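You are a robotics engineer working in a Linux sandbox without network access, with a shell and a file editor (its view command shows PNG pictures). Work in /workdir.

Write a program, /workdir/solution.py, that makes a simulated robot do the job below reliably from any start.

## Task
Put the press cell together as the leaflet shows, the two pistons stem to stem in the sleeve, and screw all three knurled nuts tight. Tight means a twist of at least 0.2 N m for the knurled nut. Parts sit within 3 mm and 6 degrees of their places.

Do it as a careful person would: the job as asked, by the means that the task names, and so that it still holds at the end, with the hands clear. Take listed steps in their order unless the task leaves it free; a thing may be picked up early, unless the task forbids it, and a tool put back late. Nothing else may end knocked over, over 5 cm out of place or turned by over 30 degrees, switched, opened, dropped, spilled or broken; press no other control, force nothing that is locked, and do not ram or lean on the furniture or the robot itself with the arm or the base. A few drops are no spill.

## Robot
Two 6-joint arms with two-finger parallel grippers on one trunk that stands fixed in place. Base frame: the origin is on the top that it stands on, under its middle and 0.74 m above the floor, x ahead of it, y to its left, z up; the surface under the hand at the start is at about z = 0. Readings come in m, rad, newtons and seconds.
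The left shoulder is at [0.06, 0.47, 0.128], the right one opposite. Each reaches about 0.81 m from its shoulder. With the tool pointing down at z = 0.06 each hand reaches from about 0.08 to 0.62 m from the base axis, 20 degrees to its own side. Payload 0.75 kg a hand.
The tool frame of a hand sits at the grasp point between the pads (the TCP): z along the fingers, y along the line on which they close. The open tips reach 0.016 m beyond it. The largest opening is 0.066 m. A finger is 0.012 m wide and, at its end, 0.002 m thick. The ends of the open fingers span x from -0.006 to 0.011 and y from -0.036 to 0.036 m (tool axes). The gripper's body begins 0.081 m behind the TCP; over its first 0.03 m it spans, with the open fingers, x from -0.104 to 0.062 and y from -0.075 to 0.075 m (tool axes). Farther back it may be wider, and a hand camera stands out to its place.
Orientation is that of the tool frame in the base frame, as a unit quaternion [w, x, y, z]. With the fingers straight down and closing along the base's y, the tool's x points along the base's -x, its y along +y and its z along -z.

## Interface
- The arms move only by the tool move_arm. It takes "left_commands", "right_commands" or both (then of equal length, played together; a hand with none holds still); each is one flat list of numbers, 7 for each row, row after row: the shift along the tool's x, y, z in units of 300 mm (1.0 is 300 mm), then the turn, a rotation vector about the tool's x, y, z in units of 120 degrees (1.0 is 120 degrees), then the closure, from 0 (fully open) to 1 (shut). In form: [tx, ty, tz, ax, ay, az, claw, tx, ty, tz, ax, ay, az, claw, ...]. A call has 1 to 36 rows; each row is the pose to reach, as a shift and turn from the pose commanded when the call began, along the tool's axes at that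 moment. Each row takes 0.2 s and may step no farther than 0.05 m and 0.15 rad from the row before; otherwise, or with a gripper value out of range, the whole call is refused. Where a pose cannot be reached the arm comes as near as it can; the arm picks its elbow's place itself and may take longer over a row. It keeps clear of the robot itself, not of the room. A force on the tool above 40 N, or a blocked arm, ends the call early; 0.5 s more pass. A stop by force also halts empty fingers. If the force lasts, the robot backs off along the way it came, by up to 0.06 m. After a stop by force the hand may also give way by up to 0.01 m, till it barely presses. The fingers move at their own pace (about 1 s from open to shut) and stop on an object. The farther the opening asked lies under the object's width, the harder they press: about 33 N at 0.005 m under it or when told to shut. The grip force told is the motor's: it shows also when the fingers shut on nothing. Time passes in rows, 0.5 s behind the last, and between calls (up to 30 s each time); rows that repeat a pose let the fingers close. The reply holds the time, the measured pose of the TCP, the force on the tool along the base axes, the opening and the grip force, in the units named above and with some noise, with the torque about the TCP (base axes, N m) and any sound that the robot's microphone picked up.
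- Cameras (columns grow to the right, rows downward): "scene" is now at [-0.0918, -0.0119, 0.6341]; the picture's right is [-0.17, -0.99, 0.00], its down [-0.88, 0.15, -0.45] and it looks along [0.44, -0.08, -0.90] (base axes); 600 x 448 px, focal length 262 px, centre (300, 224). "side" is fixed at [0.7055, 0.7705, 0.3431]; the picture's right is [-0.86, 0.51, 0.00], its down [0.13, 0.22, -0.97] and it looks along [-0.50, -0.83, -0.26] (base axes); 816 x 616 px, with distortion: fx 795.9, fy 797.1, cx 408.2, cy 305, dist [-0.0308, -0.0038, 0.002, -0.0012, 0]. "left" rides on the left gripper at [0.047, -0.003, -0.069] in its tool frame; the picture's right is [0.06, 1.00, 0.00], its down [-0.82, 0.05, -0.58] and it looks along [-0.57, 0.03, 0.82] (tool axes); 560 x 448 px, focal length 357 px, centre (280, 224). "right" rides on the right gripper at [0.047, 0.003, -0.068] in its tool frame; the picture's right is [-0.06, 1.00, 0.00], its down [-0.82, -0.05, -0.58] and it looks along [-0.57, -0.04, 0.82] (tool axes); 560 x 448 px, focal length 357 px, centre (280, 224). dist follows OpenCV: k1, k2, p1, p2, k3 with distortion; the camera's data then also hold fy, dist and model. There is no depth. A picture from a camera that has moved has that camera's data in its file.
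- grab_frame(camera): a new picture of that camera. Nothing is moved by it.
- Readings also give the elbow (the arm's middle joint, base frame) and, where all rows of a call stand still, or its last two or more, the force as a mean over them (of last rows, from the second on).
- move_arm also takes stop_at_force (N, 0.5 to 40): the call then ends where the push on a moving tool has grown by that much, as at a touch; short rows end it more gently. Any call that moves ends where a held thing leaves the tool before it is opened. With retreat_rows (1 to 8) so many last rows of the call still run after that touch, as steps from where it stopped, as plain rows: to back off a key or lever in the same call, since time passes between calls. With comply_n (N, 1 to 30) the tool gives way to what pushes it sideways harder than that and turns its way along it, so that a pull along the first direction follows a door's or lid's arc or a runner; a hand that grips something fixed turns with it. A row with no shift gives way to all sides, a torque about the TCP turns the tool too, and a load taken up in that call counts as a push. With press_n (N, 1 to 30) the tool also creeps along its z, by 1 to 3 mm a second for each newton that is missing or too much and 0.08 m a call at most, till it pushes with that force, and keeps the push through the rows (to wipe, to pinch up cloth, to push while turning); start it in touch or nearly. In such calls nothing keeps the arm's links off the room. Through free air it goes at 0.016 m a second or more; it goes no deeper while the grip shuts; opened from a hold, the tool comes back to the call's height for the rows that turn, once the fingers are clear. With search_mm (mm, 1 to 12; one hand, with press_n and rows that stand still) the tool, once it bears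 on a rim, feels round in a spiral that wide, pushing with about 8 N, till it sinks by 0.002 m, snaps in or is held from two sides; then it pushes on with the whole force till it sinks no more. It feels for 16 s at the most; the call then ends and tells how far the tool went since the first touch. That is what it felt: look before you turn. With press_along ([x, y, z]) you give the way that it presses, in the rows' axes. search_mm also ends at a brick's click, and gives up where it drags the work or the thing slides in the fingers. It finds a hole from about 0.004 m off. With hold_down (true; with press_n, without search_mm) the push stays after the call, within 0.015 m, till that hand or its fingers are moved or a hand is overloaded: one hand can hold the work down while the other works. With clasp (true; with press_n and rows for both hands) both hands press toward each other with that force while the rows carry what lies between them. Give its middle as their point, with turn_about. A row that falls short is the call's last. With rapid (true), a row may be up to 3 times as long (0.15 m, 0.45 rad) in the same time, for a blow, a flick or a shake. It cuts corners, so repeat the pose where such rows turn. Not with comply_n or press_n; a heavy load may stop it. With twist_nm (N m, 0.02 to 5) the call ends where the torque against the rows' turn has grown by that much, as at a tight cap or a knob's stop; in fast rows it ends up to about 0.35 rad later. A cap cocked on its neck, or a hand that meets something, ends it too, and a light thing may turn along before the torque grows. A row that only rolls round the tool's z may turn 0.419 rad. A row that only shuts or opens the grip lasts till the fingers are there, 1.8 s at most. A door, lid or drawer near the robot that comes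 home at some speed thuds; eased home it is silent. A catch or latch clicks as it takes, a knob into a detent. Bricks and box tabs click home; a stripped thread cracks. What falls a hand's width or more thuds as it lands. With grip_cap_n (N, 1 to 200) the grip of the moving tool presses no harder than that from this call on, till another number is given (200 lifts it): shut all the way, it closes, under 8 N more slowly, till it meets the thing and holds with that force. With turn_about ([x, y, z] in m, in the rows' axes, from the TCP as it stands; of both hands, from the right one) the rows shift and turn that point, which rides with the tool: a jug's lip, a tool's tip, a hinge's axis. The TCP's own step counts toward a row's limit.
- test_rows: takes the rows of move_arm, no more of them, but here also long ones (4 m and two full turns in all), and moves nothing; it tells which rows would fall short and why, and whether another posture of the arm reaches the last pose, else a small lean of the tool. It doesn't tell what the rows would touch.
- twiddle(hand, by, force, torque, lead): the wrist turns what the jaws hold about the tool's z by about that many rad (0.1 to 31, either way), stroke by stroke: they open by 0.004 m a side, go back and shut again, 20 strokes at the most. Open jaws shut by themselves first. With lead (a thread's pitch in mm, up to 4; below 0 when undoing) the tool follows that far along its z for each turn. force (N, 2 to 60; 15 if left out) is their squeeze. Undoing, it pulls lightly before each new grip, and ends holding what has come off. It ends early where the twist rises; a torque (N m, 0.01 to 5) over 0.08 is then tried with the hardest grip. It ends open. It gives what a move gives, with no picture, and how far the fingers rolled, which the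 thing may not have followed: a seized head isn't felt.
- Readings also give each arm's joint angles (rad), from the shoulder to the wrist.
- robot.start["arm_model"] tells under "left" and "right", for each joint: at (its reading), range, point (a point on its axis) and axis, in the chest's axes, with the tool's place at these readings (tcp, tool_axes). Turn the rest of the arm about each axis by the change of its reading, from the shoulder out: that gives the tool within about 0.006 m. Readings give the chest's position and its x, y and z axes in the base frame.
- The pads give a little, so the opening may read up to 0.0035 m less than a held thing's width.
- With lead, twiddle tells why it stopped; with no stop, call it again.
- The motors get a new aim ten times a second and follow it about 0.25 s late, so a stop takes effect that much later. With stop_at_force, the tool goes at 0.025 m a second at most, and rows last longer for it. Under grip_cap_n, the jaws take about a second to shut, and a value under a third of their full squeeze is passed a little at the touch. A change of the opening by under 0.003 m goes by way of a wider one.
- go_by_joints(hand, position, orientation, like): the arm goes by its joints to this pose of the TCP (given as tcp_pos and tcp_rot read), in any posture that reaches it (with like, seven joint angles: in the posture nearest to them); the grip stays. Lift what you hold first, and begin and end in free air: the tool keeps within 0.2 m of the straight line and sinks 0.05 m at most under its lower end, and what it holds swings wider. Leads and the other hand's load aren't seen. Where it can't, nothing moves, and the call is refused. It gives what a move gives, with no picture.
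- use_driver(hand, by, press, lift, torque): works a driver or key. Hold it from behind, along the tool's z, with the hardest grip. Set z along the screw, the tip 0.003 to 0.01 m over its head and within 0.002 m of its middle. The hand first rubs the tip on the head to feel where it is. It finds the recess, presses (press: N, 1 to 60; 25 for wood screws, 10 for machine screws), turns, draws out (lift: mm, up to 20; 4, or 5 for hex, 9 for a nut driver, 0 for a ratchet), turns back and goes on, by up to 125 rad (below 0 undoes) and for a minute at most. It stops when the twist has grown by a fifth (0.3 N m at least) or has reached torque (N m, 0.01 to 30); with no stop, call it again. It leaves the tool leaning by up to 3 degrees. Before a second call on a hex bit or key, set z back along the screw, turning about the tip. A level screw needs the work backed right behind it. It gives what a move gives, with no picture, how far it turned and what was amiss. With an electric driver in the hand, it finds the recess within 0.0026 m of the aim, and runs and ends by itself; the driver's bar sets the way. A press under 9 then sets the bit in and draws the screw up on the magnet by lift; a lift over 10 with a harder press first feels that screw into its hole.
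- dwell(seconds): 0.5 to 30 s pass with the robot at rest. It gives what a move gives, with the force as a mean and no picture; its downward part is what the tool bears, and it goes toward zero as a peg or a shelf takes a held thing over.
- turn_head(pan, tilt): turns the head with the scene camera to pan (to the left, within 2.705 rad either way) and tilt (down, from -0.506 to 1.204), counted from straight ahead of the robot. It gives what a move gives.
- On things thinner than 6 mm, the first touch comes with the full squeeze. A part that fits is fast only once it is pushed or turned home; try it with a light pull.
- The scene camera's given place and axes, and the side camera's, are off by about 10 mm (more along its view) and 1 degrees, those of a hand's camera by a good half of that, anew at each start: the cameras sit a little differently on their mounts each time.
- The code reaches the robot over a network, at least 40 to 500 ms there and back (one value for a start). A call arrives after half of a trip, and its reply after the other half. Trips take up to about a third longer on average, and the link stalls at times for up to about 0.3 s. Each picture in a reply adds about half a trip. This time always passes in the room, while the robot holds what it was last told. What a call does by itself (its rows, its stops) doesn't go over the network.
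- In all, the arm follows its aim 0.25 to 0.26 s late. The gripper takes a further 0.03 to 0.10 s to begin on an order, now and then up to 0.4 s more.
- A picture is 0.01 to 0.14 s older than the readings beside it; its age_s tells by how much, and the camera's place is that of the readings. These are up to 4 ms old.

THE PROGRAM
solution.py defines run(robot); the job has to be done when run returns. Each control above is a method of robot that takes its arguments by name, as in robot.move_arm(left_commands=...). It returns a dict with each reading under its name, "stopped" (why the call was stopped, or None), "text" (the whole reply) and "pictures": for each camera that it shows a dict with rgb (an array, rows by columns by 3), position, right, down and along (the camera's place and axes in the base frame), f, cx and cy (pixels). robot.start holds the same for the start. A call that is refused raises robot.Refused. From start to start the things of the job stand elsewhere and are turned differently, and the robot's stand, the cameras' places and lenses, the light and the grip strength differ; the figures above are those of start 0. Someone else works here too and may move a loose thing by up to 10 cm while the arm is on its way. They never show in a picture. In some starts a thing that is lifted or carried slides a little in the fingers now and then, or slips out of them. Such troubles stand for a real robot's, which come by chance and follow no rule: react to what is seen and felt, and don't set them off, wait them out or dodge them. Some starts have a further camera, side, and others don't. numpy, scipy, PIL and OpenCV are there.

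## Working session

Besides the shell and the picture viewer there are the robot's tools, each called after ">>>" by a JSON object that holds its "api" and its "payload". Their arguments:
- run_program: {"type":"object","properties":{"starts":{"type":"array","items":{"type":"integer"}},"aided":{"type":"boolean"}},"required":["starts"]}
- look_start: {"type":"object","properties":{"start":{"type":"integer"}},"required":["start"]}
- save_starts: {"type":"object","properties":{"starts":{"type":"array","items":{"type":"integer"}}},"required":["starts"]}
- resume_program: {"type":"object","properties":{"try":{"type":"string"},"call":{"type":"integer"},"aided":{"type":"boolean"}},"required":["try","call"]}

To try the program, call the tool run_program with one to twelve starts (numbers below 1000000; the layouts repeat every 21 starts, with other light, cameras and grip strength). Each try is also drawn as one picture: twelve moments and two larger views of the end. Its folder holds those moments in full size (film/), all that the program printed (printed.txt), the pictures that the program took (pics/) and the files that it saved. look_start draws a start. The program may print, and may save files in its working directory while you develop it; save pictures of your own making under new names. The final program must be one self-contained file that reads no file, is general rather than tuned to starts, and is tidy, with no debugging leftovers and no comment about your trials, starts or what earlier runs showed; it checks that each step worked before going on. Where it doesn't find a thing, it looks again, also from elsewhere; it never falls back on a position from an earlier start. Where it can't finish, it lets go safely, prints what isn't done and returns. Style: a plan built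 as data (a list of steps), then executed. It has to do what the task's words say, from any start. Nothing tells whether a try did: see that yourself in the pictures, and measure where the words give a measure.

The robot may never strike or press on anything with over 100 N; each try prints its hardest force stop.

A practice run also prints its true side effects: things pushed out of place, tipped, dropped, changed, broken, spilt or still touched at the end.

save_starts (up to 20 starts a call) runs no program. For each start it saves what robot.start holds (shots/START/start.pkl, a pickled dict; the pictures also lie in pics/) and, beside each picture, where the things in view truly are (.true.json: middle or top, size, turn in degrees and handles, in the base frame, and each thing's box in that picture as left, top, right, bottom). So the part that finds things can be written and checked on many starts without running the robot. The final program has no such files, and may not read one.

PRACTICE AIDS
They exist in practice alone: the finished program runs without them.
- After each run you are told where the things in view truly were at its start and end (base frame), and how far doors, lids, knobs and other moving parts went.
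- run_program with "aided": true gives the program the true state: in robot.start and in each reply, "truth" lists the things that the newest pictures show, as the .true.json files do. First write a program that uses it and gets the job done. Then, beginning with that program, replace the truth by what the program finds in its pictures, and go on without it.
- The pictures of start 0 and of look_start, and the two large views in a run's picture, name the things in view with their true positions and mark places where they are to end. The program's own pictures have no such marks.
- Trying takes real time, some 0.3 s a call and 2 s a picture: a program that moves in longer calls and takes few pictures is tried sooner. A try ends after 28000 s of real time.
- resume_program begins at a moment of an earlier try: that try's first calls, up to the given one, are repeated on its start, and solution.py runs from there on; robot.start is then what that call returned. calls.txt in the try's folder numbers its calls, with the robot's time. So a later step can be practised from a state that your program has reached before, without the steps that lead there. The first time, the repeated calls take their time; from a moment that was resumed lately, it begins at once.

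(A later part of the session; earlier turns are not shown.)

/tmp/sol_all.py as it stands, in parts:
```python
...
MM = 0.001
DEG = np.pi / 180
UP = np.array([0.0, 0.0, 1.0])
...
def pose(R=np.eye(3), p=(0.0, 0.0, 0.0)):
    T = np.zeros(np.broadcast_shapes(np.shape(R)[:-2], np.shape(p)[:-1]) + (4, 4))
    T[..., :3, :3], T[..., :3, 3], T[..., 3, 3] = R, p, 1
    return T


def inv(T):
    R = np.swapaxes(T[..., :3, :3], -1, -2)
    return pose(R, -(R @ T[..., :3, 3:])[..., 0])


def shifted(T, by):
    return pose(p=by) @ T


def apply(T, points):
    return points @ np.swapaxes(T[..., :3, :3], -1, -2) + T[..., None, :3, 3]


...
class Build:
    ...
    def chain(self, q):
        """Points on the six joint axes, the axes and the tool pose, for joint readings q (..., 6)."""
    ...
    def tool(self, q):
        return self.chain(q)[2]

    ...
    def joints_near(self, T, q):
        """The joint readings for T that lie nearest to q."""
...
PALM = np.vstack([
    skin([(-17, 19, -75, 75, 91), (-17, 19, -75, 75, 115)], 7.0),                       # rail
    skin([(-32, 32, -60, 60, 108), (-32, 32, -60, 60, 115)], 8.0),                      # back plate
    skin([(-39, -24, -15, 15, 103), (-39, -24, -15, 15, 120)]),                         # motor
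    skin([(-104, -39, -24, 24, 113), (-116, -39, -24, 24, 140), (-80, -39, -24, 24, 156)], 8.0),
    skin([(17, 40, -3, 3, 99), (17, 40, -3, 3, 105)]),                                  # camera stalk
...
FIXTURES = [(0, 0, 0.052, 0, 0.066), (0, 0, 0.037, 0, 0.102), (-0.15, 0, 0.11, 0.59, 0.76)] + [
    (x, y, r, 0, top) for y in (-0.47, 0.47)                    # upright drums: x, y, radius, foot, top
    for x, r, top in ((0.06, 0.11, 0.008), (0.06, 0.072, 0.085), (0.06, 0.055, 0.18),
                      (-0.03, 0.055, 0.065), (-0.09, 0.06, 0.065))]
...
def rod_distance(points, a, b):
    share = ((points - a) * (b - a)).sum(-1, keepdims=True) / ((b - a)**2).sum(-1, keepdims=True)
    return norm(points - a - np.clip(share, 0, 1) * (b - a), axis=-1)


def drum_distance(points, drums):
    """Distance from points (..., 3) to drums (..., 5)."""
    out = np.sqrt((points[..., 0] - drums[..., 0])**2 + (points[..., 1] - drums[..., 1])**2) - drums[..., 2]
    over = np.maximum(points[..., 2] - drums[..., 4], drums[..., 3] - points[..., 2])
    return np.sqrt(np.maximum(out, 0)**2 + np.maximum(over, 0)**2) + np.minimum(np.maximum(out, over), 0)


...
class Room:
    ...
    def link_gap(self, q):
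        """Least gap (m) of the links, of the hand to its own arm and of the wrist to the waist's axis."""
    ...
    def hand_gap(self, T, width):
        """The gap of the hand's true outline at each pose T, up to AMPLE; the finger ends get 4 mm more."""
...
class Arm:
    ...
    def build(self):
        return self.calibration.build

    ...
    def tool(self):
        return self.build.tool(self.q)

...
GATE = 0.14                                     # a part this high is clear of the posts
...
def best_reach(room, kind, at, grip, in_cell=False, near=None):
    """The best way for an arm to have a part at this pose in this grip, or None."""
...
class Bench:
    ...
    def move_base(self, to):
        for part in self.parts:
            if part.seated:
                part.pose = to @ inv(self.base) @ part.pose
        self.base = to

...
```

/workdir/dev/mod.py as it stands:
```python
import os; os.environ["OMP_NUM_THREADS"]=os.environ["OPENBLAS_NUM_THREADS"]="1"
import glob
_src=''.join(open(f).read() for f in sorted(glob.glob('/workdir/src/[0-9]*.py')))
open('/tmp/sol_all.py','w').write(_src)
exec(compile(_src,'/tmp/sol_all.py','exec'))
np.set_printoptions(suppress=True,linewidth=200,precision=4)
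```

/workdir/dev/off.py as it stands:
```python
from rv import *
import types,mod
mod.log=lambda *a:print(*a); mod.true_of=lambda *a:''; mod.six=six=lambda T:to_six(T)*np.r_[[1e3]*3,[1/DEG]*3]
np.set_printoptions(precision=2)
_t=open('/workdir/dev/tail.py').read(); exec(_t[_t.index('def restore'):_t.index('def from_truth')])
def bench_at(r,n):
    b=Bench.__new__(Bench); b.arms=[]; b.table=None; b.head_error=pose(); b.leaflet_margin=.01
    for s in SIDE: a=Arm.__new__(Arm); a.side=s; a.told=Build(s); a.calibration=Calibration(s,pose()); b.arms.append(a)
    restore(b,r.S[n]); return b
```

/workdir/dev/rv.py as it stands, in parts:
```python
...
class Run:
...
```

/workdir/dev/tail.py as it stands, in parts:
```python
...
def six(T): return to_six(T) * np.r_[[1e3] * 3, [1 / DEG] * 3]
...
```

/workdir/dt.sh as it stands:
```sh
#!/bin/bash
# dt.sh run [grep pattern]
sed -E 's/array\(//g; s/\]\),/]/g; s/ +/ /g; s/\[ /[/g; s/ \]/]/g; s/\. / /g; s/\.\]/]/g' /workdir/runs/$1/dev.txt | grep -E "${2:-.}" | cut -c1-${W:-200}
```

```bash
cd /workdir && W=220 ./dt.sh 027_start7 'STEP|leg|TROUBLE|STOPPED|base in over|GAVE' ; cat runs/027_start7/printed.txt | tail -20
```

```text
[6 7s] STEP lower cup, open side up, in the ring 04:04:09
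[8 9s] base in overview 0.77 [275.9 -42.7 -9.2] ([270., -44., 62] 0, -77.0)
[62 150s] leg cup [168.1 201.6 6.1] left grip 0 55 cost 3.8 4.3 0.0 None
[82 194s] STEP lower piston, stem up, in the cup 04:08:32
[82 194s] leg piston [115.6 -128.6 18.4] right grip 0 65 cost 3.0 4.7 0.0 None
[96 228s] move_arm STOPPED stopped in row 13 (right hand): the force on the tool passed its limit at 41 N (the readings are from after the stop); the commanded pose is now the measured one
[96 228s] TROUBLE the right arm was stopped: stopped in row 13 (right hand): the force on the tool passed its limit at 41 N (the readings are from after the stop); the commanded pose is now the measured one ['carry_out',
[111 252s] leg piston [298.6 -219.8 18] right grip 0 65 cost 3.2 4.7 0.0 None
[124 287s] move_arm STOPPED stopped in row 13 (right hand): the force on the tool passed its limit at 40 N (the readings are from after the stop); the commanded pose is now the measured one
[124 287s] TROUBLE the right arm was stopped: stopped in row 13 (right hand): the force on the tool passed its limit at 40 N (the readings are from after the stop); the commanded pose is now the measured one ['carry_out'
[137 307s] TROUBLE the right arm did not get to the posture asked for ['stand_back', 'park', 'travel', 'follow', 'play']
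[141 313s] leg piston [297.8 -221.3 18] right grip 0 65 cost 3.2 4.7 0.0 None
[156 347s] move_arm STOPPED stopped in row 11 (right hand): the force on the tool passed its limit at 46 N (the readings are from after the stop); the commanded pose is now the measured one
[156 347s] TROUBLE the right arm was stopped: stopped in row 11 (right hand): the force on the tool passed its limit at 46 N (the readings are from after the stop); the commanded pose is now the measured one ['carry_out'
[169 366s] TROUBLE the right arm did not get to the posture asked for ['stand_back', 'park', 'travel', 'follow', 'play']
[173 372s] leg piston [300.1 -219.9 18] right grip 0 65 cost 3.2 4.7 0.0 None
[188 405s] move_arm STOPPED stopped in row 11 (right hand): the force on the tool passed its limit at 40 N (the readings are from after the stop); the commanded pose is now the measured one
[188 405s] TROUBLE the right arm was stopped: stopped in row 11 (right hand): the force on the tool passed its limit at 40 N (the readings are from after the stop); the commanded pose is now the measured one ['carry_out'
[203 429s] leg piston [298.3 -220.9 18] right grip 0 65 cost 3.2 4.7 0.0 None
[216 454s] move_arm STOPPED stopped in row 9 (right hand): the held thing left the tool; the commanded pose is now the measured one
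[216 454s] TROUBLE the right arm was stopped: stopped in row 9 (right hand): the held thing left the tool; the commanded pose is now the measured one ['carry_out', 'insert', 'arrive', 'bring', 'travel', 'follow', 'play']
[224 466s] leg piston [346.5 -217.8 18.3] right grip 0 65 cost 3.0 4.7 0.0 None
[238 494s] move_arm STOPPED stopped in row 12 (right hand): the force on the tool passed its limit at 46 N (the readings are from after the stop); the commanded pose is now the measured one
[238 494s] TROUBLE the right arm was stopped: stopped in row 12 (right hand): the force on the tool passed its limit at 46 N (the readings are from after the stop); the commanded pose is now the measured one ['carry_out'
[253 518s] GAVE UP
  the right arm was stopped: stopped in row 13 (right hand): the force on the tool passed its limit at 41 N (the readings are from after the stop); the commanded pose is now the measured one
  the right arm was stopped: stopped in row 13 (right hand): the force on the tool passed its limit at 40 N (the readings are from after the stop); the commanded pose is now the measured one
  the right arm did not get to the posture asked for
  the right arm was stopped: stopped in row 11 (right hand): the force on the tool passed its limit at 46 N (the readings are from after the stop); the commanded pose is now the measured one
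  the right arm did not get to the posture asked for
  the right arm was stopped: stopped in row 11 (right hand): the force on the tool passed its limit at 40 N (the readings are from after the stop); the commanded pose is now the measured one
  the right arm was stopped: stopped in row 9 (right hand): the held thing left the tool; the commanded pose is now the measured one
  the right arm was stopped: stopped in row 12 (right hand): the force on the tool passed its limit at 46 N (the readings are from after the stop); the commanded pose is now the measured one
Not done lower piston, stem up, in the cup
```

```bash
cd /workdir/dev && cat dv.py | head -20; cat > t1.py <<'E'
from off import *
r=Run('027_start7')
for n in (93,94,95,96,97,98,122,123,124,125):
    l=r.L[n]; print(n,l['call'],l['kw'],l['by'][-3:],np.array(l.get('right_tcp_pos',[0]))*1e3,l.get('right_wrist_force'),l.get('right_moment'),l.get('right_joint angles'))
b=bench_at(r,96); a=b.arms[1]
print(six(b.base)); print('tool',six(a.tool)); print('tool in base',(inv(b.base)@a.tool))
room=b.room(a)
print('gap',room.hand_gap(a.tool[None],a.width), room.link_gap(a.q))
pts,ax,T=a.build.chain(a.q); print(pts*1e3)
print('leaflet',six(b.leaflet))
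print([t for t in r.L[96].get('truth',[]) or []])
E
timeout 100 python3 t1.py; ls ../runs/027_start7 ../runs/027_start7/film
```

```text
from mod import *
import json,glob,os,pickle,lib0,vis0
from vis0 import grid
def data(f):
    d=json.load(open(f[:-4]+'.json')); d['rgb']=np.ascontiguousarray(cv2.imread(f)[:,:,::-1]); return d
def overlay(pic,items,sc=2,around=None,half=70,gamma=1.0):
    a=(255*(pic.rgb[:,:,::-1]/255.)**gamma).astype(np.uint8); x0=y0=0
    if around is not None:
        c=pic.pixels(np.array(around)[None])[0].astype(int); c=np.clip(c,0,[559,447]); a=np.pad(a,((half,half),(half,half),(0,0)))[c[1]:c[1]+2*half,c[0]:c[0]+2*half]; x0,y0=c-half
    a=cv2.resize(a,None,fx=sc,fy=sc,interpolation=cv2.INTER_CUBIC)
    for shape,T,col in items:
        for x,y in (pic.outline(shape,T,3)[1]-(x0,y0)+.5)*sc-.5: cv2.circle(a,(int(round(x)),int(round(y))),0 if sc<2.5 else 1,col,-1)
    return a
93 grab_frame {'camera': 'right'} ['pick', 'check_hold', 'look'] [0.] None None None
94 move_arm {'right_commands': 14} ['follow', 'play', 'call'] [256.2 -44.1 172.6] [1.3, -0.8, -1.4] [0.13, -0.02, 0.16] [1.037, -0.042, 0.0, 2.231, -0.972, -0.291, 0.796]
95 grab_frame {'camera': 'right'} ['measure', 'check_hold', 'look'] [0.] None None None
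96 move_arm {'right_commands': 15} ['glide', 'play', 'call'] [255.8 -41.1 106.1] [-0.1, -0.3, 0.9] [-0.08, 0.2, 0.1] [0.96, 0.18, 0.0, 2.297, -0.775, -0.66, 0.452]
97 go_by_joints {'hand': 'right', 'position': [0.25659283239169234, -0.039265074817359136, 0.11707090066899671], 'orientation': [0.4439143141900427, -0.5459132792917925, 0.604661112847825, 0.37323412459165], 'like': [0.9597945951026325, 0.1628449019416901, 0.0, 2.291751766459651, -0.7722325188227455, -0.665946943719752, 0.4521066503013579]} ['play', 'relax', 'call'] [255.4 -41.1 106.1] [-0.4, 1.6, 0.2] [-0.26, 0.0, -0.07] [0.96, 0.18, 0.0, 2.297, -0.778, -0.66, 0.456]
98 move_arm {'right_commands': 7} ['glide', 'play', 'call'] [257.6 -40.5 170.5] [2.3, 4.9, -0.8] [-0.17, -0.02, -0.15] [0.96, 0.012, 0.0, 2.227, -1.063, -0.508, 0.791]
122 move_arm {'right_commands': 13} ['follow', 'play', 'call'] [254.  -43.7 173.4] [0.6, 0.8, -0.7] [-0.08, -0.07, -0.01] [1.049, -0.049, 0.0, 2.224, -1.016, -0.267, 0.857]
123 grab_frame {'camera': 'right'} ['measure', 'check_hold', 'look'] [0.] None None None
124 move_arm {'right_commands': 15} ['glide', 'play', 'call'] [257.  -41.3 105.8] [-1.1, -0.4, 0.3] [0.04, 0.18, 0.12] [0.96, 0.178, 0.0, 2.295, -0.775, -0.646, 0.469]
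125 go_by_joints {'hand': 'right', 'position': [0.257792995138815, -0.03944193902084059, 0.11678949042470115], 'orientation': [0.4398963238591826, -0.5419660775857413, 0.6116637450598805, 0.37233245625492406], 'like': [0.9604592708537405, 0.16008868590513145, 0.0, 2.288692030082388, -0.7752700288738141, -0.6509097844211665, 0.471834657037647]} ['play', 'relax', 'call'] [256.7 -41.2 105.9] [-0.2, 1.8, -0.4] [-0.29, -0.03, -0.08] [0.962, 0.176, 0.0, 2.295, -0.778, -0.646, 0.469]
[273.12 -41.21   0.09  -0.01  -0.02  49.85]
tool [270.12 -43.12 109.18 -75.65  89.15  52.32]
tool in base [[-0.3  -0.51  0.81 -0.  ]
 [-0.18  0.86  0.48  0.  ]
 [-0.94 -0.   -0.35  0.11]
 [ 0.    0.    0.    1.  ]]
gap [0.] 0.0403548205120212
[[  67.21 -470.38  128.33]
 [  67.21 -470.38  128.33]
 [ 132.41 -381.05  413.48]
 [ 238.62 -227.74  178.5 ]
 [ 238.62 -227.74  178.5 ]
 [ 238.62 -227.74  178.5 ]]
leaflet [401.75  -3.45   0.     0.     0.   -41.  ]
[{'name': 'press cell base', 'centre': [0.271, -0.044, 0.062], 'size': [0.11, 0.11, 0.125], 'yaw': -77.0, 'tilt': 0, 'foot_top_z': [0.0, 0.125]}, {'name': 'insulating cup', 'centre': [0.271, -0.044, 0.02], 'size': [0.04, 0.04, 0.012], 'yaw': 114.0, 'tilt': 0, 'foot_top_z': [0.014, 0.026]}, {'name': 'cell piston', 'centre': [0.272, -0.04, 0.091], 'size': [0.03, 0.03, 0.036], 'yaw': -40.0, 'tilt': 4, 'foot_top_z': [0.072, 0.111]}, {'name': 'pellet sleeve', 'centre': [0.103, -0.03, 0.02], 'size': [0.024, 0.024, 0.04], 'yaw': 162.0, 'tilt': 0, 'foot_top_z': [0.0, 0.04]}, {'name': 'steel jacket', 'centre': [0.124, 0.038, 0.015], 'size': [0.038, 0.038, 0.03], 'yaw': -70.0, 'tilt': 0, 'foot_top_z': [0.0, 0.03]}, {'name': 'cell piston', 'centre': [0.437, -0.132, 0.018], 'size': [0.03, 0.03, 0.036], 'yaw': -154.0, 'tilt': 0, 'foot_top_z': [0.0, 0.036]}, {'name':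 'insulating cup', 'centre': [0.202, -0.153, 0.006], 'size': [0.04, 0.04, 0.012], 'yaw': -49.0, 'tilt': 180, 'foot_top_z': [0.0, 0.012]}, {'name': 'three-armed top plate', 'centre': [0.189, -0.297, 0.006], 'size': [0.101, 0.09, 0.012], 'yaw': 160.0, 'tilt': 0, 'foot_top_z': [0.0, 0.012]}, {'name': 'knurled nut', 'centre': [0.366, -0.174, 0.009], 'size': [0.025, 0.025, 0.018], 'yaw': 55.0, 'tilt': 0, 'foot_top_z': [0.0, 0.018]}, {'name': 'knurled nut', 'centre': [0.358, -0.296, 0.009], 'size': [0.025, 0.025, 0.018], 'yaw': -95.0, 'tilt': 0, 'foot_top_z': [0.0, 0.018]}, {'name': 'knurled nut', 'centre': [0.478, -0.327, 0.009], 'size': [0.025, 0.025, 0.018], 'yaw': -163.0, 'tilt': 0, 'foot_top_z': [0.0, 0.018]}, {'name': 'leaflet', 'centre': [0.463, 0.057, 0.133], 'size': [0.42, 0.193, 0.265], 'yaw': -41.0, 'tilt': 0, 'foot_top_z': [0.0, 0.265]}]
../runs/027_start7:
calls.txt
dev.txt
film
film.png
log.jsonl
pics
printed.txt
solution.py
states.pkl

../runs/027_start7/film:
00_0s.png
01_27s.png
02_57s.png
03_101s.png
04_119s.png
05_150s.png
06_202s.png
07_252s.png
08_313s.png
09_414s.png
10_463s.png
11_518s.png
```

```bash
cd /workdir && W=200 ./dt.sh 027_start7 | sed -n 1,75p | grep -v found | grep -v inspect; cd dev; SC=1.5 python3 rv.py 027_start7 95 123
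```

```text
[6 7s] STEP lower cup, open side up, in the ring 04:04:09
[8 9s] base in overview 0.77 [275.9 -42.7 -9.2] ([270., -44., 62] 0, -77.0)
[10 22s] base view 0.79 [5.1 9.8 1.1 -1.6 -1.8 2.4]
[12 27s] base view 0.81 [1.8 -11.8 3.4 -0.4 -0.7 -0.9]
[14 33s] base view 0.73 [1.4 -0.8 -0.3 -0.5 0 -0]
[16 39s] base view 0.76 [1.1 -1.4 0.7 -0.1 -0.3 -0.2]
[18 48s] base view 0.77 [-0.8 0 -1.1 -0.1 0.1 0.1]
[20 52s] base view 0.78 [0.4 -0.3 -1.3 0.1 0.2 0]
[22 57s] base view 0.79 [0.2 0.3 1.3 -0 -0 -0]
[22 57s] base view 0.80 [-0.1 0.2 -0.4 0 0 0.1]
[22 57s] base view 0.81 [0.2 -0.2 0.4 -0.2 0 -0]
[22 57s] base view 0.74 [0.3 0 -0.4 -0.1 -0.2 0.1]
[22 57s] base view 0.76 [-0.2 -0.1 0.4 -0.2 -0.1 -0.1]
[22 57s] base view 0.77 [-0.4 -0.1 -1.4 0 0 0]
[22 57s] base view 0.78 [0.1 -0.4 -1 0.1 0.1 -0]
[22 57s] base view 0.79 [0.1 0.1 0.6 0.1 0 -0]
[25 71s] base view 0.82 [5.7 -0.8 3.3 1.5 0.9 -3.4]
[27 76s] base view 0.77 [2.2 -3.4 0.7 1.2 -1 0.7]
[29 80s] base view 0.81 [-0.1 -1.5 1.6 -0.4 -0.2 0.4]
[31 84s] base view 0.81 [-2.1 -0.5 1 -0.2 0.1 -0.1]
[33 88s] base view 0.76 [0.8 -0.3 0.1 0 -0.1 -0.1]
[35 95s] base view 0.78 [0.3 0.4 -1.4 0.1 -0.2 0.1]
[37 101s] base view 0.77 [-1.2 0.4 -0.1 0.2 0.1 -0.2]
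[37 101s] base view 0.83 [-0.5 0.2 0.3 0 0 0]
[37 101s] base view 0.77 [0.1 -0.2 -0.1 -0 -0.1 -0]
[37 101s] base view 0.82 [0.2 -0.2 0.3 -0.2 0 0.1]
[37 101s] base view 0.82 [-0.2 0 -0.1 0.1 0 0.1]
[37 101s] base view 0.76 [0.2 -0.3 0 0.1 -0 -0.1]
[37 101s] base view 0.77 [0.1 0.2 -1.1 0 0 0.1]
[37 101s] base view 0.77 [-0 0.2 0 0.1 0.1 -0.1]
[37 101s] arms apart [11 -13 0 0 0 -0.3]
[40 111s] head 0.79 [-1.4 -0.1 -17.7 -0.3 -0 -0.9]
[62 150s] head 0.83 [5 -1.2 -0.9 -0.2 -0.2 -0.9]
[62 150s] leg cup [168.1 201.6 6.1] left grip 0 55 cost 3.8 4.3 0.0 None
[64 156s] sight cup 0.67 190 [-0.6 0.6 -0.4] [167.5 202.1 5.7] ([171., 199., 6] 0, 61.0)
[66 161s] sight cup 0.74 238 [-0.5 -1.1 0.2] [167.1 201.1 5.8] ([171., 199., 6] 0, 61.0)
[67 164s] at grasp [-0.7 0.1 0]
[68 164s] sight cup 0.86 334 [-0 0 0.3] [167.1 201.1 6.2] ([171., 199., 6] 0, 61.0)
[71 168s] hold cup 0.80 242 [-0.4 -0 -0.3 0 -0.2 -0] loose 0.81 [-0.4 -0 -0.3 0 -0.2 -0] w 38.8
[71 168s] at [167.7 202.6 51.7] tilt 0.2 ([172., 200., 52] 0, 61.0)
[73 174s] hold cup 0.71 248 [0.1 0.1 -0.1 -0 -0.1 0] loose 0.72 [0.1 0.1 -0.1 -0 -0.1 -0] w 38.8
[73 174s] at [271.5 -38.8 147.9] tilt 0.1 ([272., -43., 147] 0, 114.0)
[73 174s] base 0.70 268 [0 -0 1 -0 0 0.2] [269.7 -39.6 1] ([270., -44., 62] 0, -77.0)
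[75 179s] hold cup 0.81 246 [0 0 0 -0 0 0] loose 0.82 [-0 0 0.1 0 0 -0] w 38.8
[75 179s] at [269.5 -38.2 29.2] tilt 0.3 ([270., -42., 28] 0, 114.0)
[75 179s] base 0.68 418 [0 -0.1 -0.2 0.1 -0.1 -0.3] [269.8 -39.8 0.8] ([270., -44., 62] 0, -77.0)
[76 183s] settled [-0.3 0.2 4.1]
[77 186s] pushed -5 [0.2 -0.2 1.1] [-4.1, 9.3, 3.6]
[82 194s] base 0.74 543 [-0.4 -0.3 -0.8 -0 0.1 0] [269.4 -40 0] ([270., -44., 62] 0, -77.0)
[82 194s] seated? cup 0.62 142 free 0.63 [0.6 -0.5 -0.2 -0.1 -0.8 0] ([270., -44., 20] 0, 114.0) ([270., -44., 62] 0, -77.0)
[82 194s] STEP lower piston, stem up, in the cup 04:08:32
[82 194s] leg piston [115.6 -128.6 18.4] right grip 0 65 cost 3.0 4.7 0.0 None
[85 206s] sight piston 0.82 138 [0.2 -0.1 0] [115.8 -128.7 18.5] ([115., -131., 18] 0, -36.0)
[87 210s] sight piston 0.82 204 [-0.2 0.7 0.4] [115.6 -127.9 18.8] ([115., -131., 18] 0, -36.0)
[89 214s] at grasp [0.4 -0.2 0.5]
[90 214s] sight piston 0.80 280 [-0 -0.3 -0.3] [115.6 -128.2 18.5] ([115., -131., 18] 0, -36.0)
[93 218s] hold piston 0.79 214 [0.1 0.1 -0.1 -0.1 0 0.2] loose 0.80 [0.1 0 -0.1 -0.1 0 0.3] w 10.9
```

View /workdir/v/a.png

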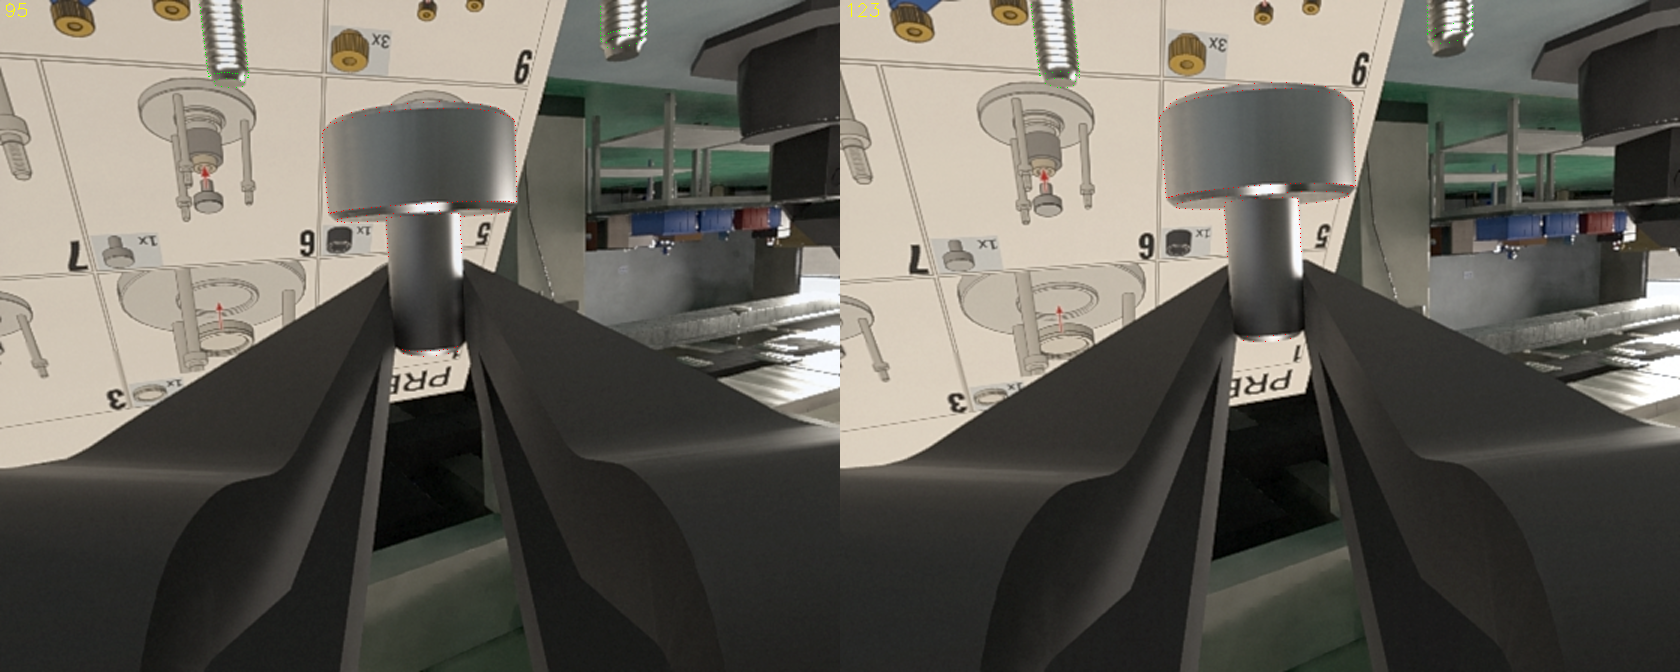

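```bash
cd /workdir && W=200 ./dt.sh 027_start7 'base ' | sed -n '32,60p'; cd dev; cat > t1.py <<'E'
from off import *
r=Run('027_start7')
for n in (62,82,94,95,111,122,123,154,155): print(n,six(r.S[n]['base']))
b=bench_at(r,95); a=b.arms[1]; true=r.S[94]['base']
for base in (b.base,true):
  seat=b.base@pose(p=[0,0,.022]); b.base0=b.base
  T0=a.tool; p=T0@a.hold; T=shifted(T0,seat[:3,3]-p[:3,3])
  keep=b.base; b.move_base(base); room=b.room(a)
  print(room.hand_gap(np.array([shifted(T,h*MM*UP) for h in range(8,120,8)]),a.width)*1e3); b.move_base(keep)
E
timeout 100 python3 t1.py
```

```text
[82 194s] base 0.74 543 [-0.4 -0.3 -0.8 -0 0.1 0] [269.4 -40 0] ([270., -44., 62] 0, -77.0)
[95 222s] base 0.60 134 [-0 0.4 -0.5 -0.1 0 0.2] [269.3 -39.6 -0.5] ([270., -44., 62] 0, -77.0)
[95 222s] base moved 0.77 139 [1.9 -3.4 0.1 -0 -0 6.7]
[123 282s] base 0.57 145 [-0.1 -0.2 0.6 0 -0.1 0.3] [269.5 -39.2 0.6] ([271., -44., 62] 0, -77.0)
[123 282s] base moved 0.78 133 [0.7 -3.9 -0.3 0 0 6.8]
[155 342s] base 0.63 189 [-0.1 0.2 -0.8 -0 -0 0.1] [270.1 -38.8 -0.8] ([271., -44., 62] 0, -77.0)
[155 342s] base moved 0.77 183 [0.8 -4.5 0.1 0 -0 8.1]
[187 399s] base 0.63 138 [-0.2 -0.1 -0.7 0 0 0.1] [269.8 -39 -0.7] ([271., -44., 62] 0, -77.0)
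[187 399s] base moved 0.78 126 [0.9 -3.7 -0 0 0 6.5]
[237 489s] base 0.59 159 [-0.2 0.1 0.4 -0 -0 0.1] [270.1 -39.1 0.4] ([271., -44., 62] 0, -76.0)
[237 489s] base moved 0.80 151 [0.5 -5.6 -0.5 -0 0 9.4]
62 [269.73 -39.62   0.     0.     0.    43.22]
82 [269.35 -40.03   0.03   0.03   0.    43.13]
94 [269.35 -40.03   0.03   0.03   0.    43.13]
95 [273.12 -41.21   0.09  -0.01  -0.02  49.85]
111 [269.59 -39.02   0.     0.     0.    43.12]
122 [269.59 -39.02   0.     0.     0.    43.12]
123 [272.77 -41.33  -0.34  -0.     0.01  49.89]
154 [270.21 -39.02  -0.     0.     0.    43.22]
155 [273.86 -41.78   0.08   0.    -0.    51.32]
[-0.6  -0.97 -1.27 -1.55 -1.91 -1.56  1.79  1.79  2.19  8.69 12.   12.   12.   12.  ]
[ 0.49  0.03 -0.37 -0.75 -1.2  -0.99  2.5   2.5   2.84  8.83 12.   12.   12.   12.  ]
```

```bash
cd /workdir/dev; cat > t1.py <<'E'
from off import *
r=Run('027_start7')
b=bench_at(r,93); a=b.arms[1]
seat=b.base@pose(p=[0,0,.022]); room=b.room(a)
reach=best_reach(room,'piston',seat,a.grip._replace(hold=a.hold),True,a.q)
print(reach.cost,reach.q,six(reach.tool))
print(room.hand_gap(np.array([shifted(reach.tool,h*MM*UP) for h in range(0,120,4)]),.02)*1e3)
print(room.hand_gap(np.array([shifted(reach.tool,h*MM*UP) for h in range(0,120,4)]),.011)*1e3)
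goal=shifted(reach.tool,(GATE-.022)*UP); print('goal q',a.build.joints_near(goal,reach.q))
b=bench_at(r,95); a=b.arms[1]; print(a.q, a.aim, six(inv(goal)@a.tool), a.build.zeros/DEG)
E
timeout 100 python3 t1.py; cd ..; for s in 0 2 5 8 9 10 11 12 13 14; do echo == $s; W=150 ./dt.sh 027_start$s | grep -B1 'base moved' | grep -v '^--' ; done | head -120
```

```text
5.376043653314191 [ 1.04  0.28  2.34 -0.42 -0.65  0.2 ] [267.5  -46.46  58.03 -72.02  96.27  45.88]
[ 9.18  8.99  8.78  8.5   8.33  8.1   7.89  7.71  7.44  7.19  7.12  7.1   7.1   7.26  9.   10.81 10.81 10.81 10.82 11.68 12.   12.   12.   12.   12.   12.   12.   12.   12.   12.  ]
[ 4.81  4.6   4.3   4.22  3.86  3.74  3.46  3.21  3.05  2.69  2.69  2.69  2.76  3.19  6.2   6.4   6.4   6.46  6.52  7.87 10.65 12.   12.   12.   12.   12.   12.   12.   12.   12.  ]
goal q [ 1.04 -0.04  2.23 -0.98 -0.29  0.81]
[ 1.04 -0.04  2.23 -0.97 -0.29  0.8 ] [ 1.04 -0.06  2.22 -0.97 -0.29  0.81] [ 0.22 -1.2  -0.05  0.04 -0.14 -0.16] [ 0.   -0.58  0.01  2.37  0.99 -0.21]
== 0
[122 315s] base 0.55 641 [0.1 0 0.4 -0 -0.1 0.3] [259.9 -125.4 0.1] ([257., -127., 62] 0, 60.0)
[122 315s] base moved 0.61 642 [0.7 -0 0.3 0 0.1 -0.6]
[311 685s] base 0.55 578 [-0.9 -0.3 -0 0.1 -0 1.2] [258.6 -125.4 0.5] ([255., -127., 62] 0, 61.0)
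[311 685s] base moved 0.62 600 [-0.7 0.7 0.6 0 -0.1 1.9]
[436 932s] base 0.57 506 [-0.7 -2.2 0.1 0.1 -0 -0.8] [255.4 -127 0.5] ([252., -129., 62] 0, 60.0)
[436 932s] base moved 0.62 502 [-2.6 -0.5 0.5 0.3 -0.1 -1]
== 2
[448 992s] base 0.64 579 [0.7 -1.5 -0.5 0.1 0.1 -0.8] [150.1 -66.3 -0.4] ([154., -67., 62] 0, 111.0)
[448 992s] base moved 0.72 583 [1 -1.4 0.1 -0.1 0.1 -1.3]
== 5
[470 1009s] base 0.67 692 [0.6 -0.8 0 0.1 0.1 -1.2] [70.6 -115.2 0.2] ([76., -115., 62] 0, -111.0)
[470 1009s] base moved 0.74 680 [0.3 -0.9 0.1 -0 -0 -1.6]
== 8
[399 884s] base 0.50 243 [-0.4 0.8 0.2 -0 -0.1 0.4] [466 247.6 0.4] ([457., 253., 62] 0, -77.0)
[399 884s] base moved 0.76 200 [0.2 4.7 0.5 0 0.1 0.7]
[526 1144s] base 0.51 911 [-1.4 -0.6 -0.5 -0 -0 -1.7] [461.3 249.8 -0.6] ([455., 253., 62] 0, -80.0)
[526 1144s] base moved 0.62 923 [-1.5 0.5 -0.6 0.2 0 -2]
== 9
== 10
[278 648s] base 0.64 594 [-1.3 -0.4 0.3 0.1 -0 1.2] [180 -191.3 0.7] ([173., -192., 62] 0, -48.0)
[278 648s] base moved 0.72 571 [-0.8 1.3 0.6 0.1 -0 1.5]
[360 824s] base 0.50 559 [-0.2 -2.8 -0.2 0.1 -0.2 -0.5] [177.9 -193.1 0.2] ([171., -194., 62] 0, -50.0)
[360 824s] base moved 0.63 546 [-3.4 -1.1 0.4 0.2 -0 -1.5]
== 11
[438 879s] base 0.25 725 [-0.3 0.6 -0.1 -0 -0 0.2] [267 130.4 -0.2] ([265., 130., 62] 0, 167.0)
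[438 879s] base moved 0.75 725 [3.3 -4.2 0.2 -0 -0 -5.4]
[466 932s] base 0.64 716 [0.8 1.1 -0 -0.1 0.1 1.2] [272.3 130.8 -0.2] ([265., 131., 62] 0, 169.0)
[466 932s] base moved 0.72 720 [1.4 0.3 -0.2 0 0.1 1.6]
== 12
[390 860s] base 0.68 227 [-1.2 2.2 0.5 -0.1 -0.1 -0.1] [383.9 53.1 1.3] ([382., 49., 62] 0, -90.0)
[390 860s] base moved 0.74 237 [0.1 3.5 -0 0 -0 -0.3]
[423 936s] base 0.49 225 [-1.6 -0.3 -0.1 -0.1 -0 -1.1] [381.4 54.1 -0] ([379., 49., 62] 0, -93.0)
[423 936s] base moved 0.75 229 [-2 0.4 -0 -0 0 -2.3]
[553 1200s] base 0.67 661 [-1 -0.2 0.3 -0 -0 -0.8] [378.3 52.4 0.3] ([377., 48., 62] 0, -96.0)
[553 1200s] base moved 0.71 662 [-1.1 0.3 0.3 -0.1 0.1 -1]
[724 1544s] base 0.56 647 [0.4 0.9 -0.1 -0 -0 -1.3] [380.1 54.2 -0.2] ([379., 50., 62] 0, -97.0)
[724 1544s] base moved 0.70 633 [1 0.9 -0.1 -0 -0 -2.2]
== 13
[295 661s] base 0.59 694 [-0.8 -0.5 0 0.1 -0.3 1.4] [199.9 -26.6 -0] ([198., -27., 62] 0, -171.0)
[295 661s] base moved 0.69 696 [-0.8 0.6 -0.2 -0.1 0 2]
[303 680s] base 0.67 637 [-2.3 0.1 -0.2 -0 -0.1 0.5] [197.6 -26.6 -0.4] ([196., -27., 62] 0, -170.0)
[303 680s] base moved 0.72 644 [-0.7 2.3 -0.4 -0.1 0 0.8]
[384 850s] base 0.58 640 [0.2 -2.3 0.3 0.2 0.1 -0.6] [195 -29.4 0.7] ([193., -30., 62] 0, -167.0)
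[384 850s] base moved 0.65 626 [-2.5 -1 0.7 -0.1 0.1 -0.7]
== 14
[298 631s] base 0.67 243 [-0.8 -0.3 0.1 0 -0.1 -1.4] [314.6 66.3 0.3] ([318., 67., 62] 0, 160.0)
[298 631s] base moved 0.78 243 [-1.3 1.1 0.5 -0 -0 -2.2]
[313 665s] base 0.58 221 [-1 -0.3 -0.2 0 -0.1 -0.8] [312.2 66.1 0] ([316., 66., 62] 0, 157.0)
[313 665s] base moved 0.72 215 [-1.9 0.6 0.3 -0 -0 -2.9]
[321 684s] base 0.46 228 [-1.2 -0.6 0 0.1 0.1 -0.5] [310 65.2 0.3] ([313., 66., 62] 0, 153.0)
[321 684s] base moved 0.74 215 [-2.1 0.7 0.4 0 -0.1 -2.7]
[336 709s] base 0.50 581 [-1.2 -0.8 -0.7 0 -0.2 -1.5] [307.9 64.3 -0.3] ([311., 65., 62] 0, 151.0)
[336 709s] base moved 0.72 579 [-2.5 -0.2 -0.4 -0.1 0.2 -2.6]
```

```bash
cd /workdir && W=230 ./dt.sh 027_start9 | awk '/STEP upper piston/{f=1} f' | grep -v "cell in over" | head -70
```

```text
[157 393s] STEP upper piston, stem down, in the sleeve 04:13:06
[157 393s] leg piston [481.2 -213.2 18.1] right grip 0 65 cost 3.2 3.3 30.7 ([223.6, -337.6, 15] [-0.2, 1 , 0]))
[159 404s] sight piston 0.80 135 [-0.4 -0.1 0] [480.9 -213.2 18.1] ([490., -213., 18] 0, -130.0)
[161 409s] sight piston 0.80 161 [-0 0.5 1.1] [480.9 -212.7 19.2] ([490., -213., 18] 0, -130.0)
[165 417s] at grasp [-0.8 0.2 0.9]
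[166 417s] sight piston 0.83 260 [-0.2 -0.2 -0.2] [480.7 -212.9 19] ([490., -213., 18] 0, -130.0)
[168 422s] move_arm STOPPED stopped in row 6 (right hand): the held thing left the tool; the commanded pose is now the measured one
[168 422s] TROUBLE the right arm was stopped: stopped in row 6 (right hand): the held thing left the tool; the commanded pose is now the measured one ['carry_out', 'pick', 'glide', 'play']
[174 432s] inspect [475 -210 8]
[176 436s] found piston [479.5 -213.5 18.1] tilt 0 pis1:0.78/68 ([489., -213., 18] 0, -128.0)
[176 436s] leg piston [479.5 -213.5 18.1] right grip 0 65 cost 3.1 3.3 30.7 ([223.6, -337.6, 15] [-0.2, 1 , 0]))
[178 445s] sight piston 0.79 146 [0.4 0 0.2] [479.9 -213.5 18.4] ([489., -213., 18] 0, -128.0)
[180 451s] sight piston 0.84 179 [0 0.5 0.4] [479.9 -213 18.8] ([489., -213., 18] 0, -128.0)
[181 454s] at grasp [-0.1 0.5 -0.3]
[182 454s] sight piston 0.82 273 [-0.4 -0.1 0.2] [479.4 -213.1 19] ([489., -213., 18] 0, -128.0)
[185 458s] hold piston 0.86 189 [0.3 0.1 -0.2 -0 0 0.1] loose 0.87 [0.3 0 -0.3 -0 0 0.1] w 10.8
[185 458s] at [479.7 -212.2 65.5] tilt 0.5 ([490., -212., 65] 0, -126.0)
[187 464s] hold piston 0.88 175 [-0 -0 0.2 -0 0 0] loose 0.89 [-0.1 -0 0.3 -0 0.1 0.1] w 10.8
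[187 464s] at [218.8 -320.7 59.3] tilt 90.1 ([229., -321., 59] 90, 12.0)
[189 469s] put at [-0.5 1.1 -1.1 -0.1 -0.3 -0.1]
[192 472s] left at [219.1 -321.3 15] ([227., -322., 15] 90, 12.0)
[194 474s] left at [219.1 -321.3 15] ([227., -322., 15] 90, 12.0)
[194 474s] leg piston [219.1 -321.3 15] right grip 2 -30 cost 3.1 2.6 0.0 None
[196 479s] sight piston 0.82 132 [-3.1 -0.7 -0.1] [215.9 -321.9 14.9] ([227., -322., 15] 90, 12.0)
[198 484s] sight piston 0.70 89 [0.4 0.7 0.5] [216.2 -321.3 15.4] ([227., -322., 15] 90, 12.0)
[202 490s] at grasp [3.5 -24.3 15.4]
[203 490s] sight piston 0.81 92 [0 -0.2 0.4] [216.3 -321.5 15.7] ([227., -322., 15] 90, 12.0)
[206 496s] TROUBLE the fingers did not close on the piston as expected ['carry_out', 'pick']
[210 506s] leg piston [216.3 -321.5 15.7] right grip 2 -30 cost 3.0 2.6 0.0 None
[212 512s] sight piston 0.85 119 [-0.1 -0.1 -0.6] [216.2 -321.6 15.2] ([227., -322., 15] 90, 12.0)
[214 516s] sight piston 0.70 83 [0.1 0.3 0.3] [216.3 -321.3 15.4] ([227., -322., 15] 90, 12.0)
[218 523s] at grasp [3.1 -23.7 14.3]
[219 523s] sight piston 0.80 97 [0.2 -0.1 0.2] [216.5 -321.4 15.7] ([227., -322., 15] 90, 12.0)
[222 529s] TROUBLE the fingers did not close on the piston as expected ['carry_out', 'pick']
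[226 538s] leg piston [216.5 -321.4 15.7] right grip 2 -30 cost 3.0 2.6 0.0 None
[228 545s] sight piston 0.82 119 [-0.5 -0.7 -0.5] [216 -322.1 15.2] ([227., -322., 15] 90, 12.0)
[230 550s] sight piston 0.69 92 [0.5 0.6 0.6] [216.6 -321.5 15.8] ([227., -322., 15] 90, 12.0)
[234 556s] at grasp [1.5 -27.2 16.3]
[235 556s] sight piston 0.78 99 [-0.2 -0.1 -0.1] [216.4 -321.6 15.7] ([227., -322., 15] 90, 12.0)
[238 563s] TROUBLE the fingers did not close on the piston as expected ['carry_out', 'pick']
[239 568s] TROUBLE the right arm did not get to the posture asked for ['stand_back', 'park', 'travel', 'follow', 'play']
[243 573s] leg piston [216.4 -321.6 15.7] right grip 2 -30 cost 3.0 2.6 0.0 None
[245 580s] sight piston 0.84 132 [-0.4 -0.3 -0.4] [216 -322 15.3] ([227., -322., 15] 90, 12.0)
[247 585s] sight piston 0.70 102 [0.1 0.4 0.2] [216 -321.5 15.5] ([227., -322., 15] 90, 12.0)
[251 590s] at grasp [4.2 -23.9 14.5]
[252 590s] sight piston 0.80 102 [0.4 -0.2 0.2] [216.4 -321.7 15.7] ([227., -322., 15] 90, 12.0)
[255 597s] TROUBLE the fingers did not close on the piston as expected ['carry_out', 'pick']
[259 606s] leg piston [216.4 -321.7 15.7] right grip 2 -30 cost 3.0 2.6 0.0 None
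[261 612s] sight piston 0.83 127 [-0.3 -0.2 -0.6] [216.2 -321.9 15.2] ([227., -322., 15] 90, 12.0)
[263 618s] sight piston 0.70 82 [0 0.7 0.5] [216.3 -321.2 15.7] ([227., -322., 15] 90, 12.0)
[267 624s] at grasp [2.5 -24.9 16.2]
[268 624s] sight piston 0.80 108 [0.1 -0.3 0.1] [216.4 -321.6 15.8] ([227., -322., 15] 90, 12.0)
[271 630s] TROUBLE the fingers did not close on the piston as expected ['carry_out', 'pick']
[275 639s] GAVE UP
```

```bash
cd /workdir/dev; cat > t1.py <<'E'
from off import *
r=Run('027_start9')
for n in (197,199,200,201,202,215,231):
    l=r.L[n]; a=r.S[n]['arms'][1]; print(n,l['call'],l['by'][-4:-1],l.get('right_wrist_force'),l.get('right_moment'),'q',a['q'],'aim',a['aim'])
b=bench_at(r,199); a=b.arms[1]; room=b.room(a)
for q in (a.q,a.aim):
    pts,ax,T=a.build.chain(q); print(pts[[0,2,3]]*1e3, T[:3]); print('link',room.link_gap(q)*1e3,'hand',room.hand_gap(T[None],.046)*1e3)
    hand=apply(T,PALM); 
    for nm,(u,v) in dict(upper=(pts[0],pts[2]),fore=(pts[2],pts[3])).items():
        d=rod_distance(hand,u,v); k=d.argmin(); print(nm,d.min()*1e3,PALM[k]*1e3,hand[k]*1e3)
    print(drum_distance(hand[:,None],np.array(FIXTURES)).min(0)*1e3)
E
timeout 100 python3 t1.py; ls ../runs/027_start9/film
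```

```text
197 move_arm ['travel', 'follow', 'play'] [0.0, 0.4, -1.3] [-0.05, -0.05, -0.08] q [-0.38  0.13  2.55  0.8   1.34 -2.72] aim [-0.38  0.12  2.55  0.8   1.34 -2.71]
199 move_arm ['pick', 'glide', 'play'] [2.9, -2.6, 3.2] [0.19, 0.15, 0.13] q [-0.3   0.15  2.59  0.88  1.27 -2.75] aim [-0.19  0.2   2.63  1.01  1.18 -2.81]
200 move_arm ['pick', 'settle', 'play'] [2.3, -2.8, 5.2] [0.21, 0.1, 0.15] q [-0.3   0.15  2.6   0.89  1.27 -2.75] aim [-0.19  0.19  2.64  1.    1.18 -2.8 ]
201 move_arm ['pick', 'settle', 'play'] [3.0, -1.7, 5.2] [0.18, 0.12, 0.11] q [-0.3   0.16  2.6   0.89  1.26 -2.75] aim [-0.19  0.19  2.64  1.    1.18 -2.8 ]
202 move_arm ['pick', 'settle', 'play'] [2.4, -1.2, 4.0] [0.17, 0.1, 0.08] q [-0.3   0.16  2.6   0.89  1.26 -2.75] aim [-0.19  0.19  2.64  1.    1.18 -2.8 ]
215 move_arm ['pick', 'glide', 'play'] [3.3, -2.1, 5.3] [0.23, 0.13, 0.17] q [-0.3   0.17  2.59  0.89  1.27 -2.75] aim [-0.19  0.2   2.63  1.01  1.18 -2.81]
231 move_arm ['pick', 'glide', 'play'] [2.8, -2.1, 4.1] [0.21, 0.11, 0.12] q [-0.32  0.18  2.59  0.87  1.29 -2.75] aim [-0.19  0.2   2.63  1.01  1.18 -2.81]
[[  50.58 -471.27  128.13]
 [ 150.19 -503.78  415.47]
 [ 260.04 -538.43  138.47]] [[ 0.1  -0.98 -0.18  0.22]
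 [-0.49 -0.2   0.85 -0.37]
 [-0.87  0.   -0.49  0.04]]
link 39.392279503213096 hand [12.]
upper 118.88313880893651 [-17.   75.  -98.5] [ 167.03 -459.18  103.47]
fore 69.3809290978337 [ -39.     8.  -139.5] [ 237.8  -469.89  142.6 ]
[416.77 425.22 591.38  51.67  34.9   51.9  141.19 195.82 795.24 820.17 831.91 859.29 871.76]
[[  50.58 -471.27  128.13]
 [ 164.67 -494.91  410.91]
 [ 255.7  -512.74  125.61]] [[ 0.11 -0.98 -0.17  0.22]
 [-0.49 -0.2   0.85 -0.34]
 [-0.87 -0.01 -0.5   0.03]]
link 40.14766621354185 hand [3.68]
upper 125.21587779498545 [-17.   75.  -98.5] [ 163.39 -433.35   89.08]
fore 70.69701841506213 [ -39.     0.  -139.5] [ 241.37 -442.55  129.4 ]
[390.79 398.2  583.78  37.92  36.9   53.9  142.07 195.86 766.82 792.7  805.72 831.6  844.28]
00_0s.png
01_35s.png
02_64s.png
03_102s.png
04_150s.png
05_186s.png
06_278s.png
07_346s.png
08_456s.png
09_573s.png
10_606s.png
11_640s.png
```

```bash
cd /workdir; sed -n '198,203p' runs/027_start9/calls.txt | cut -c1-400
```

```text
198 484.9 s grab_frame
199 486.8 s move_arm
200 487.9 s move_arm
201 488.9 s move_arm
202 490.0 s move_arm
203 490.3 s grab_frame
```

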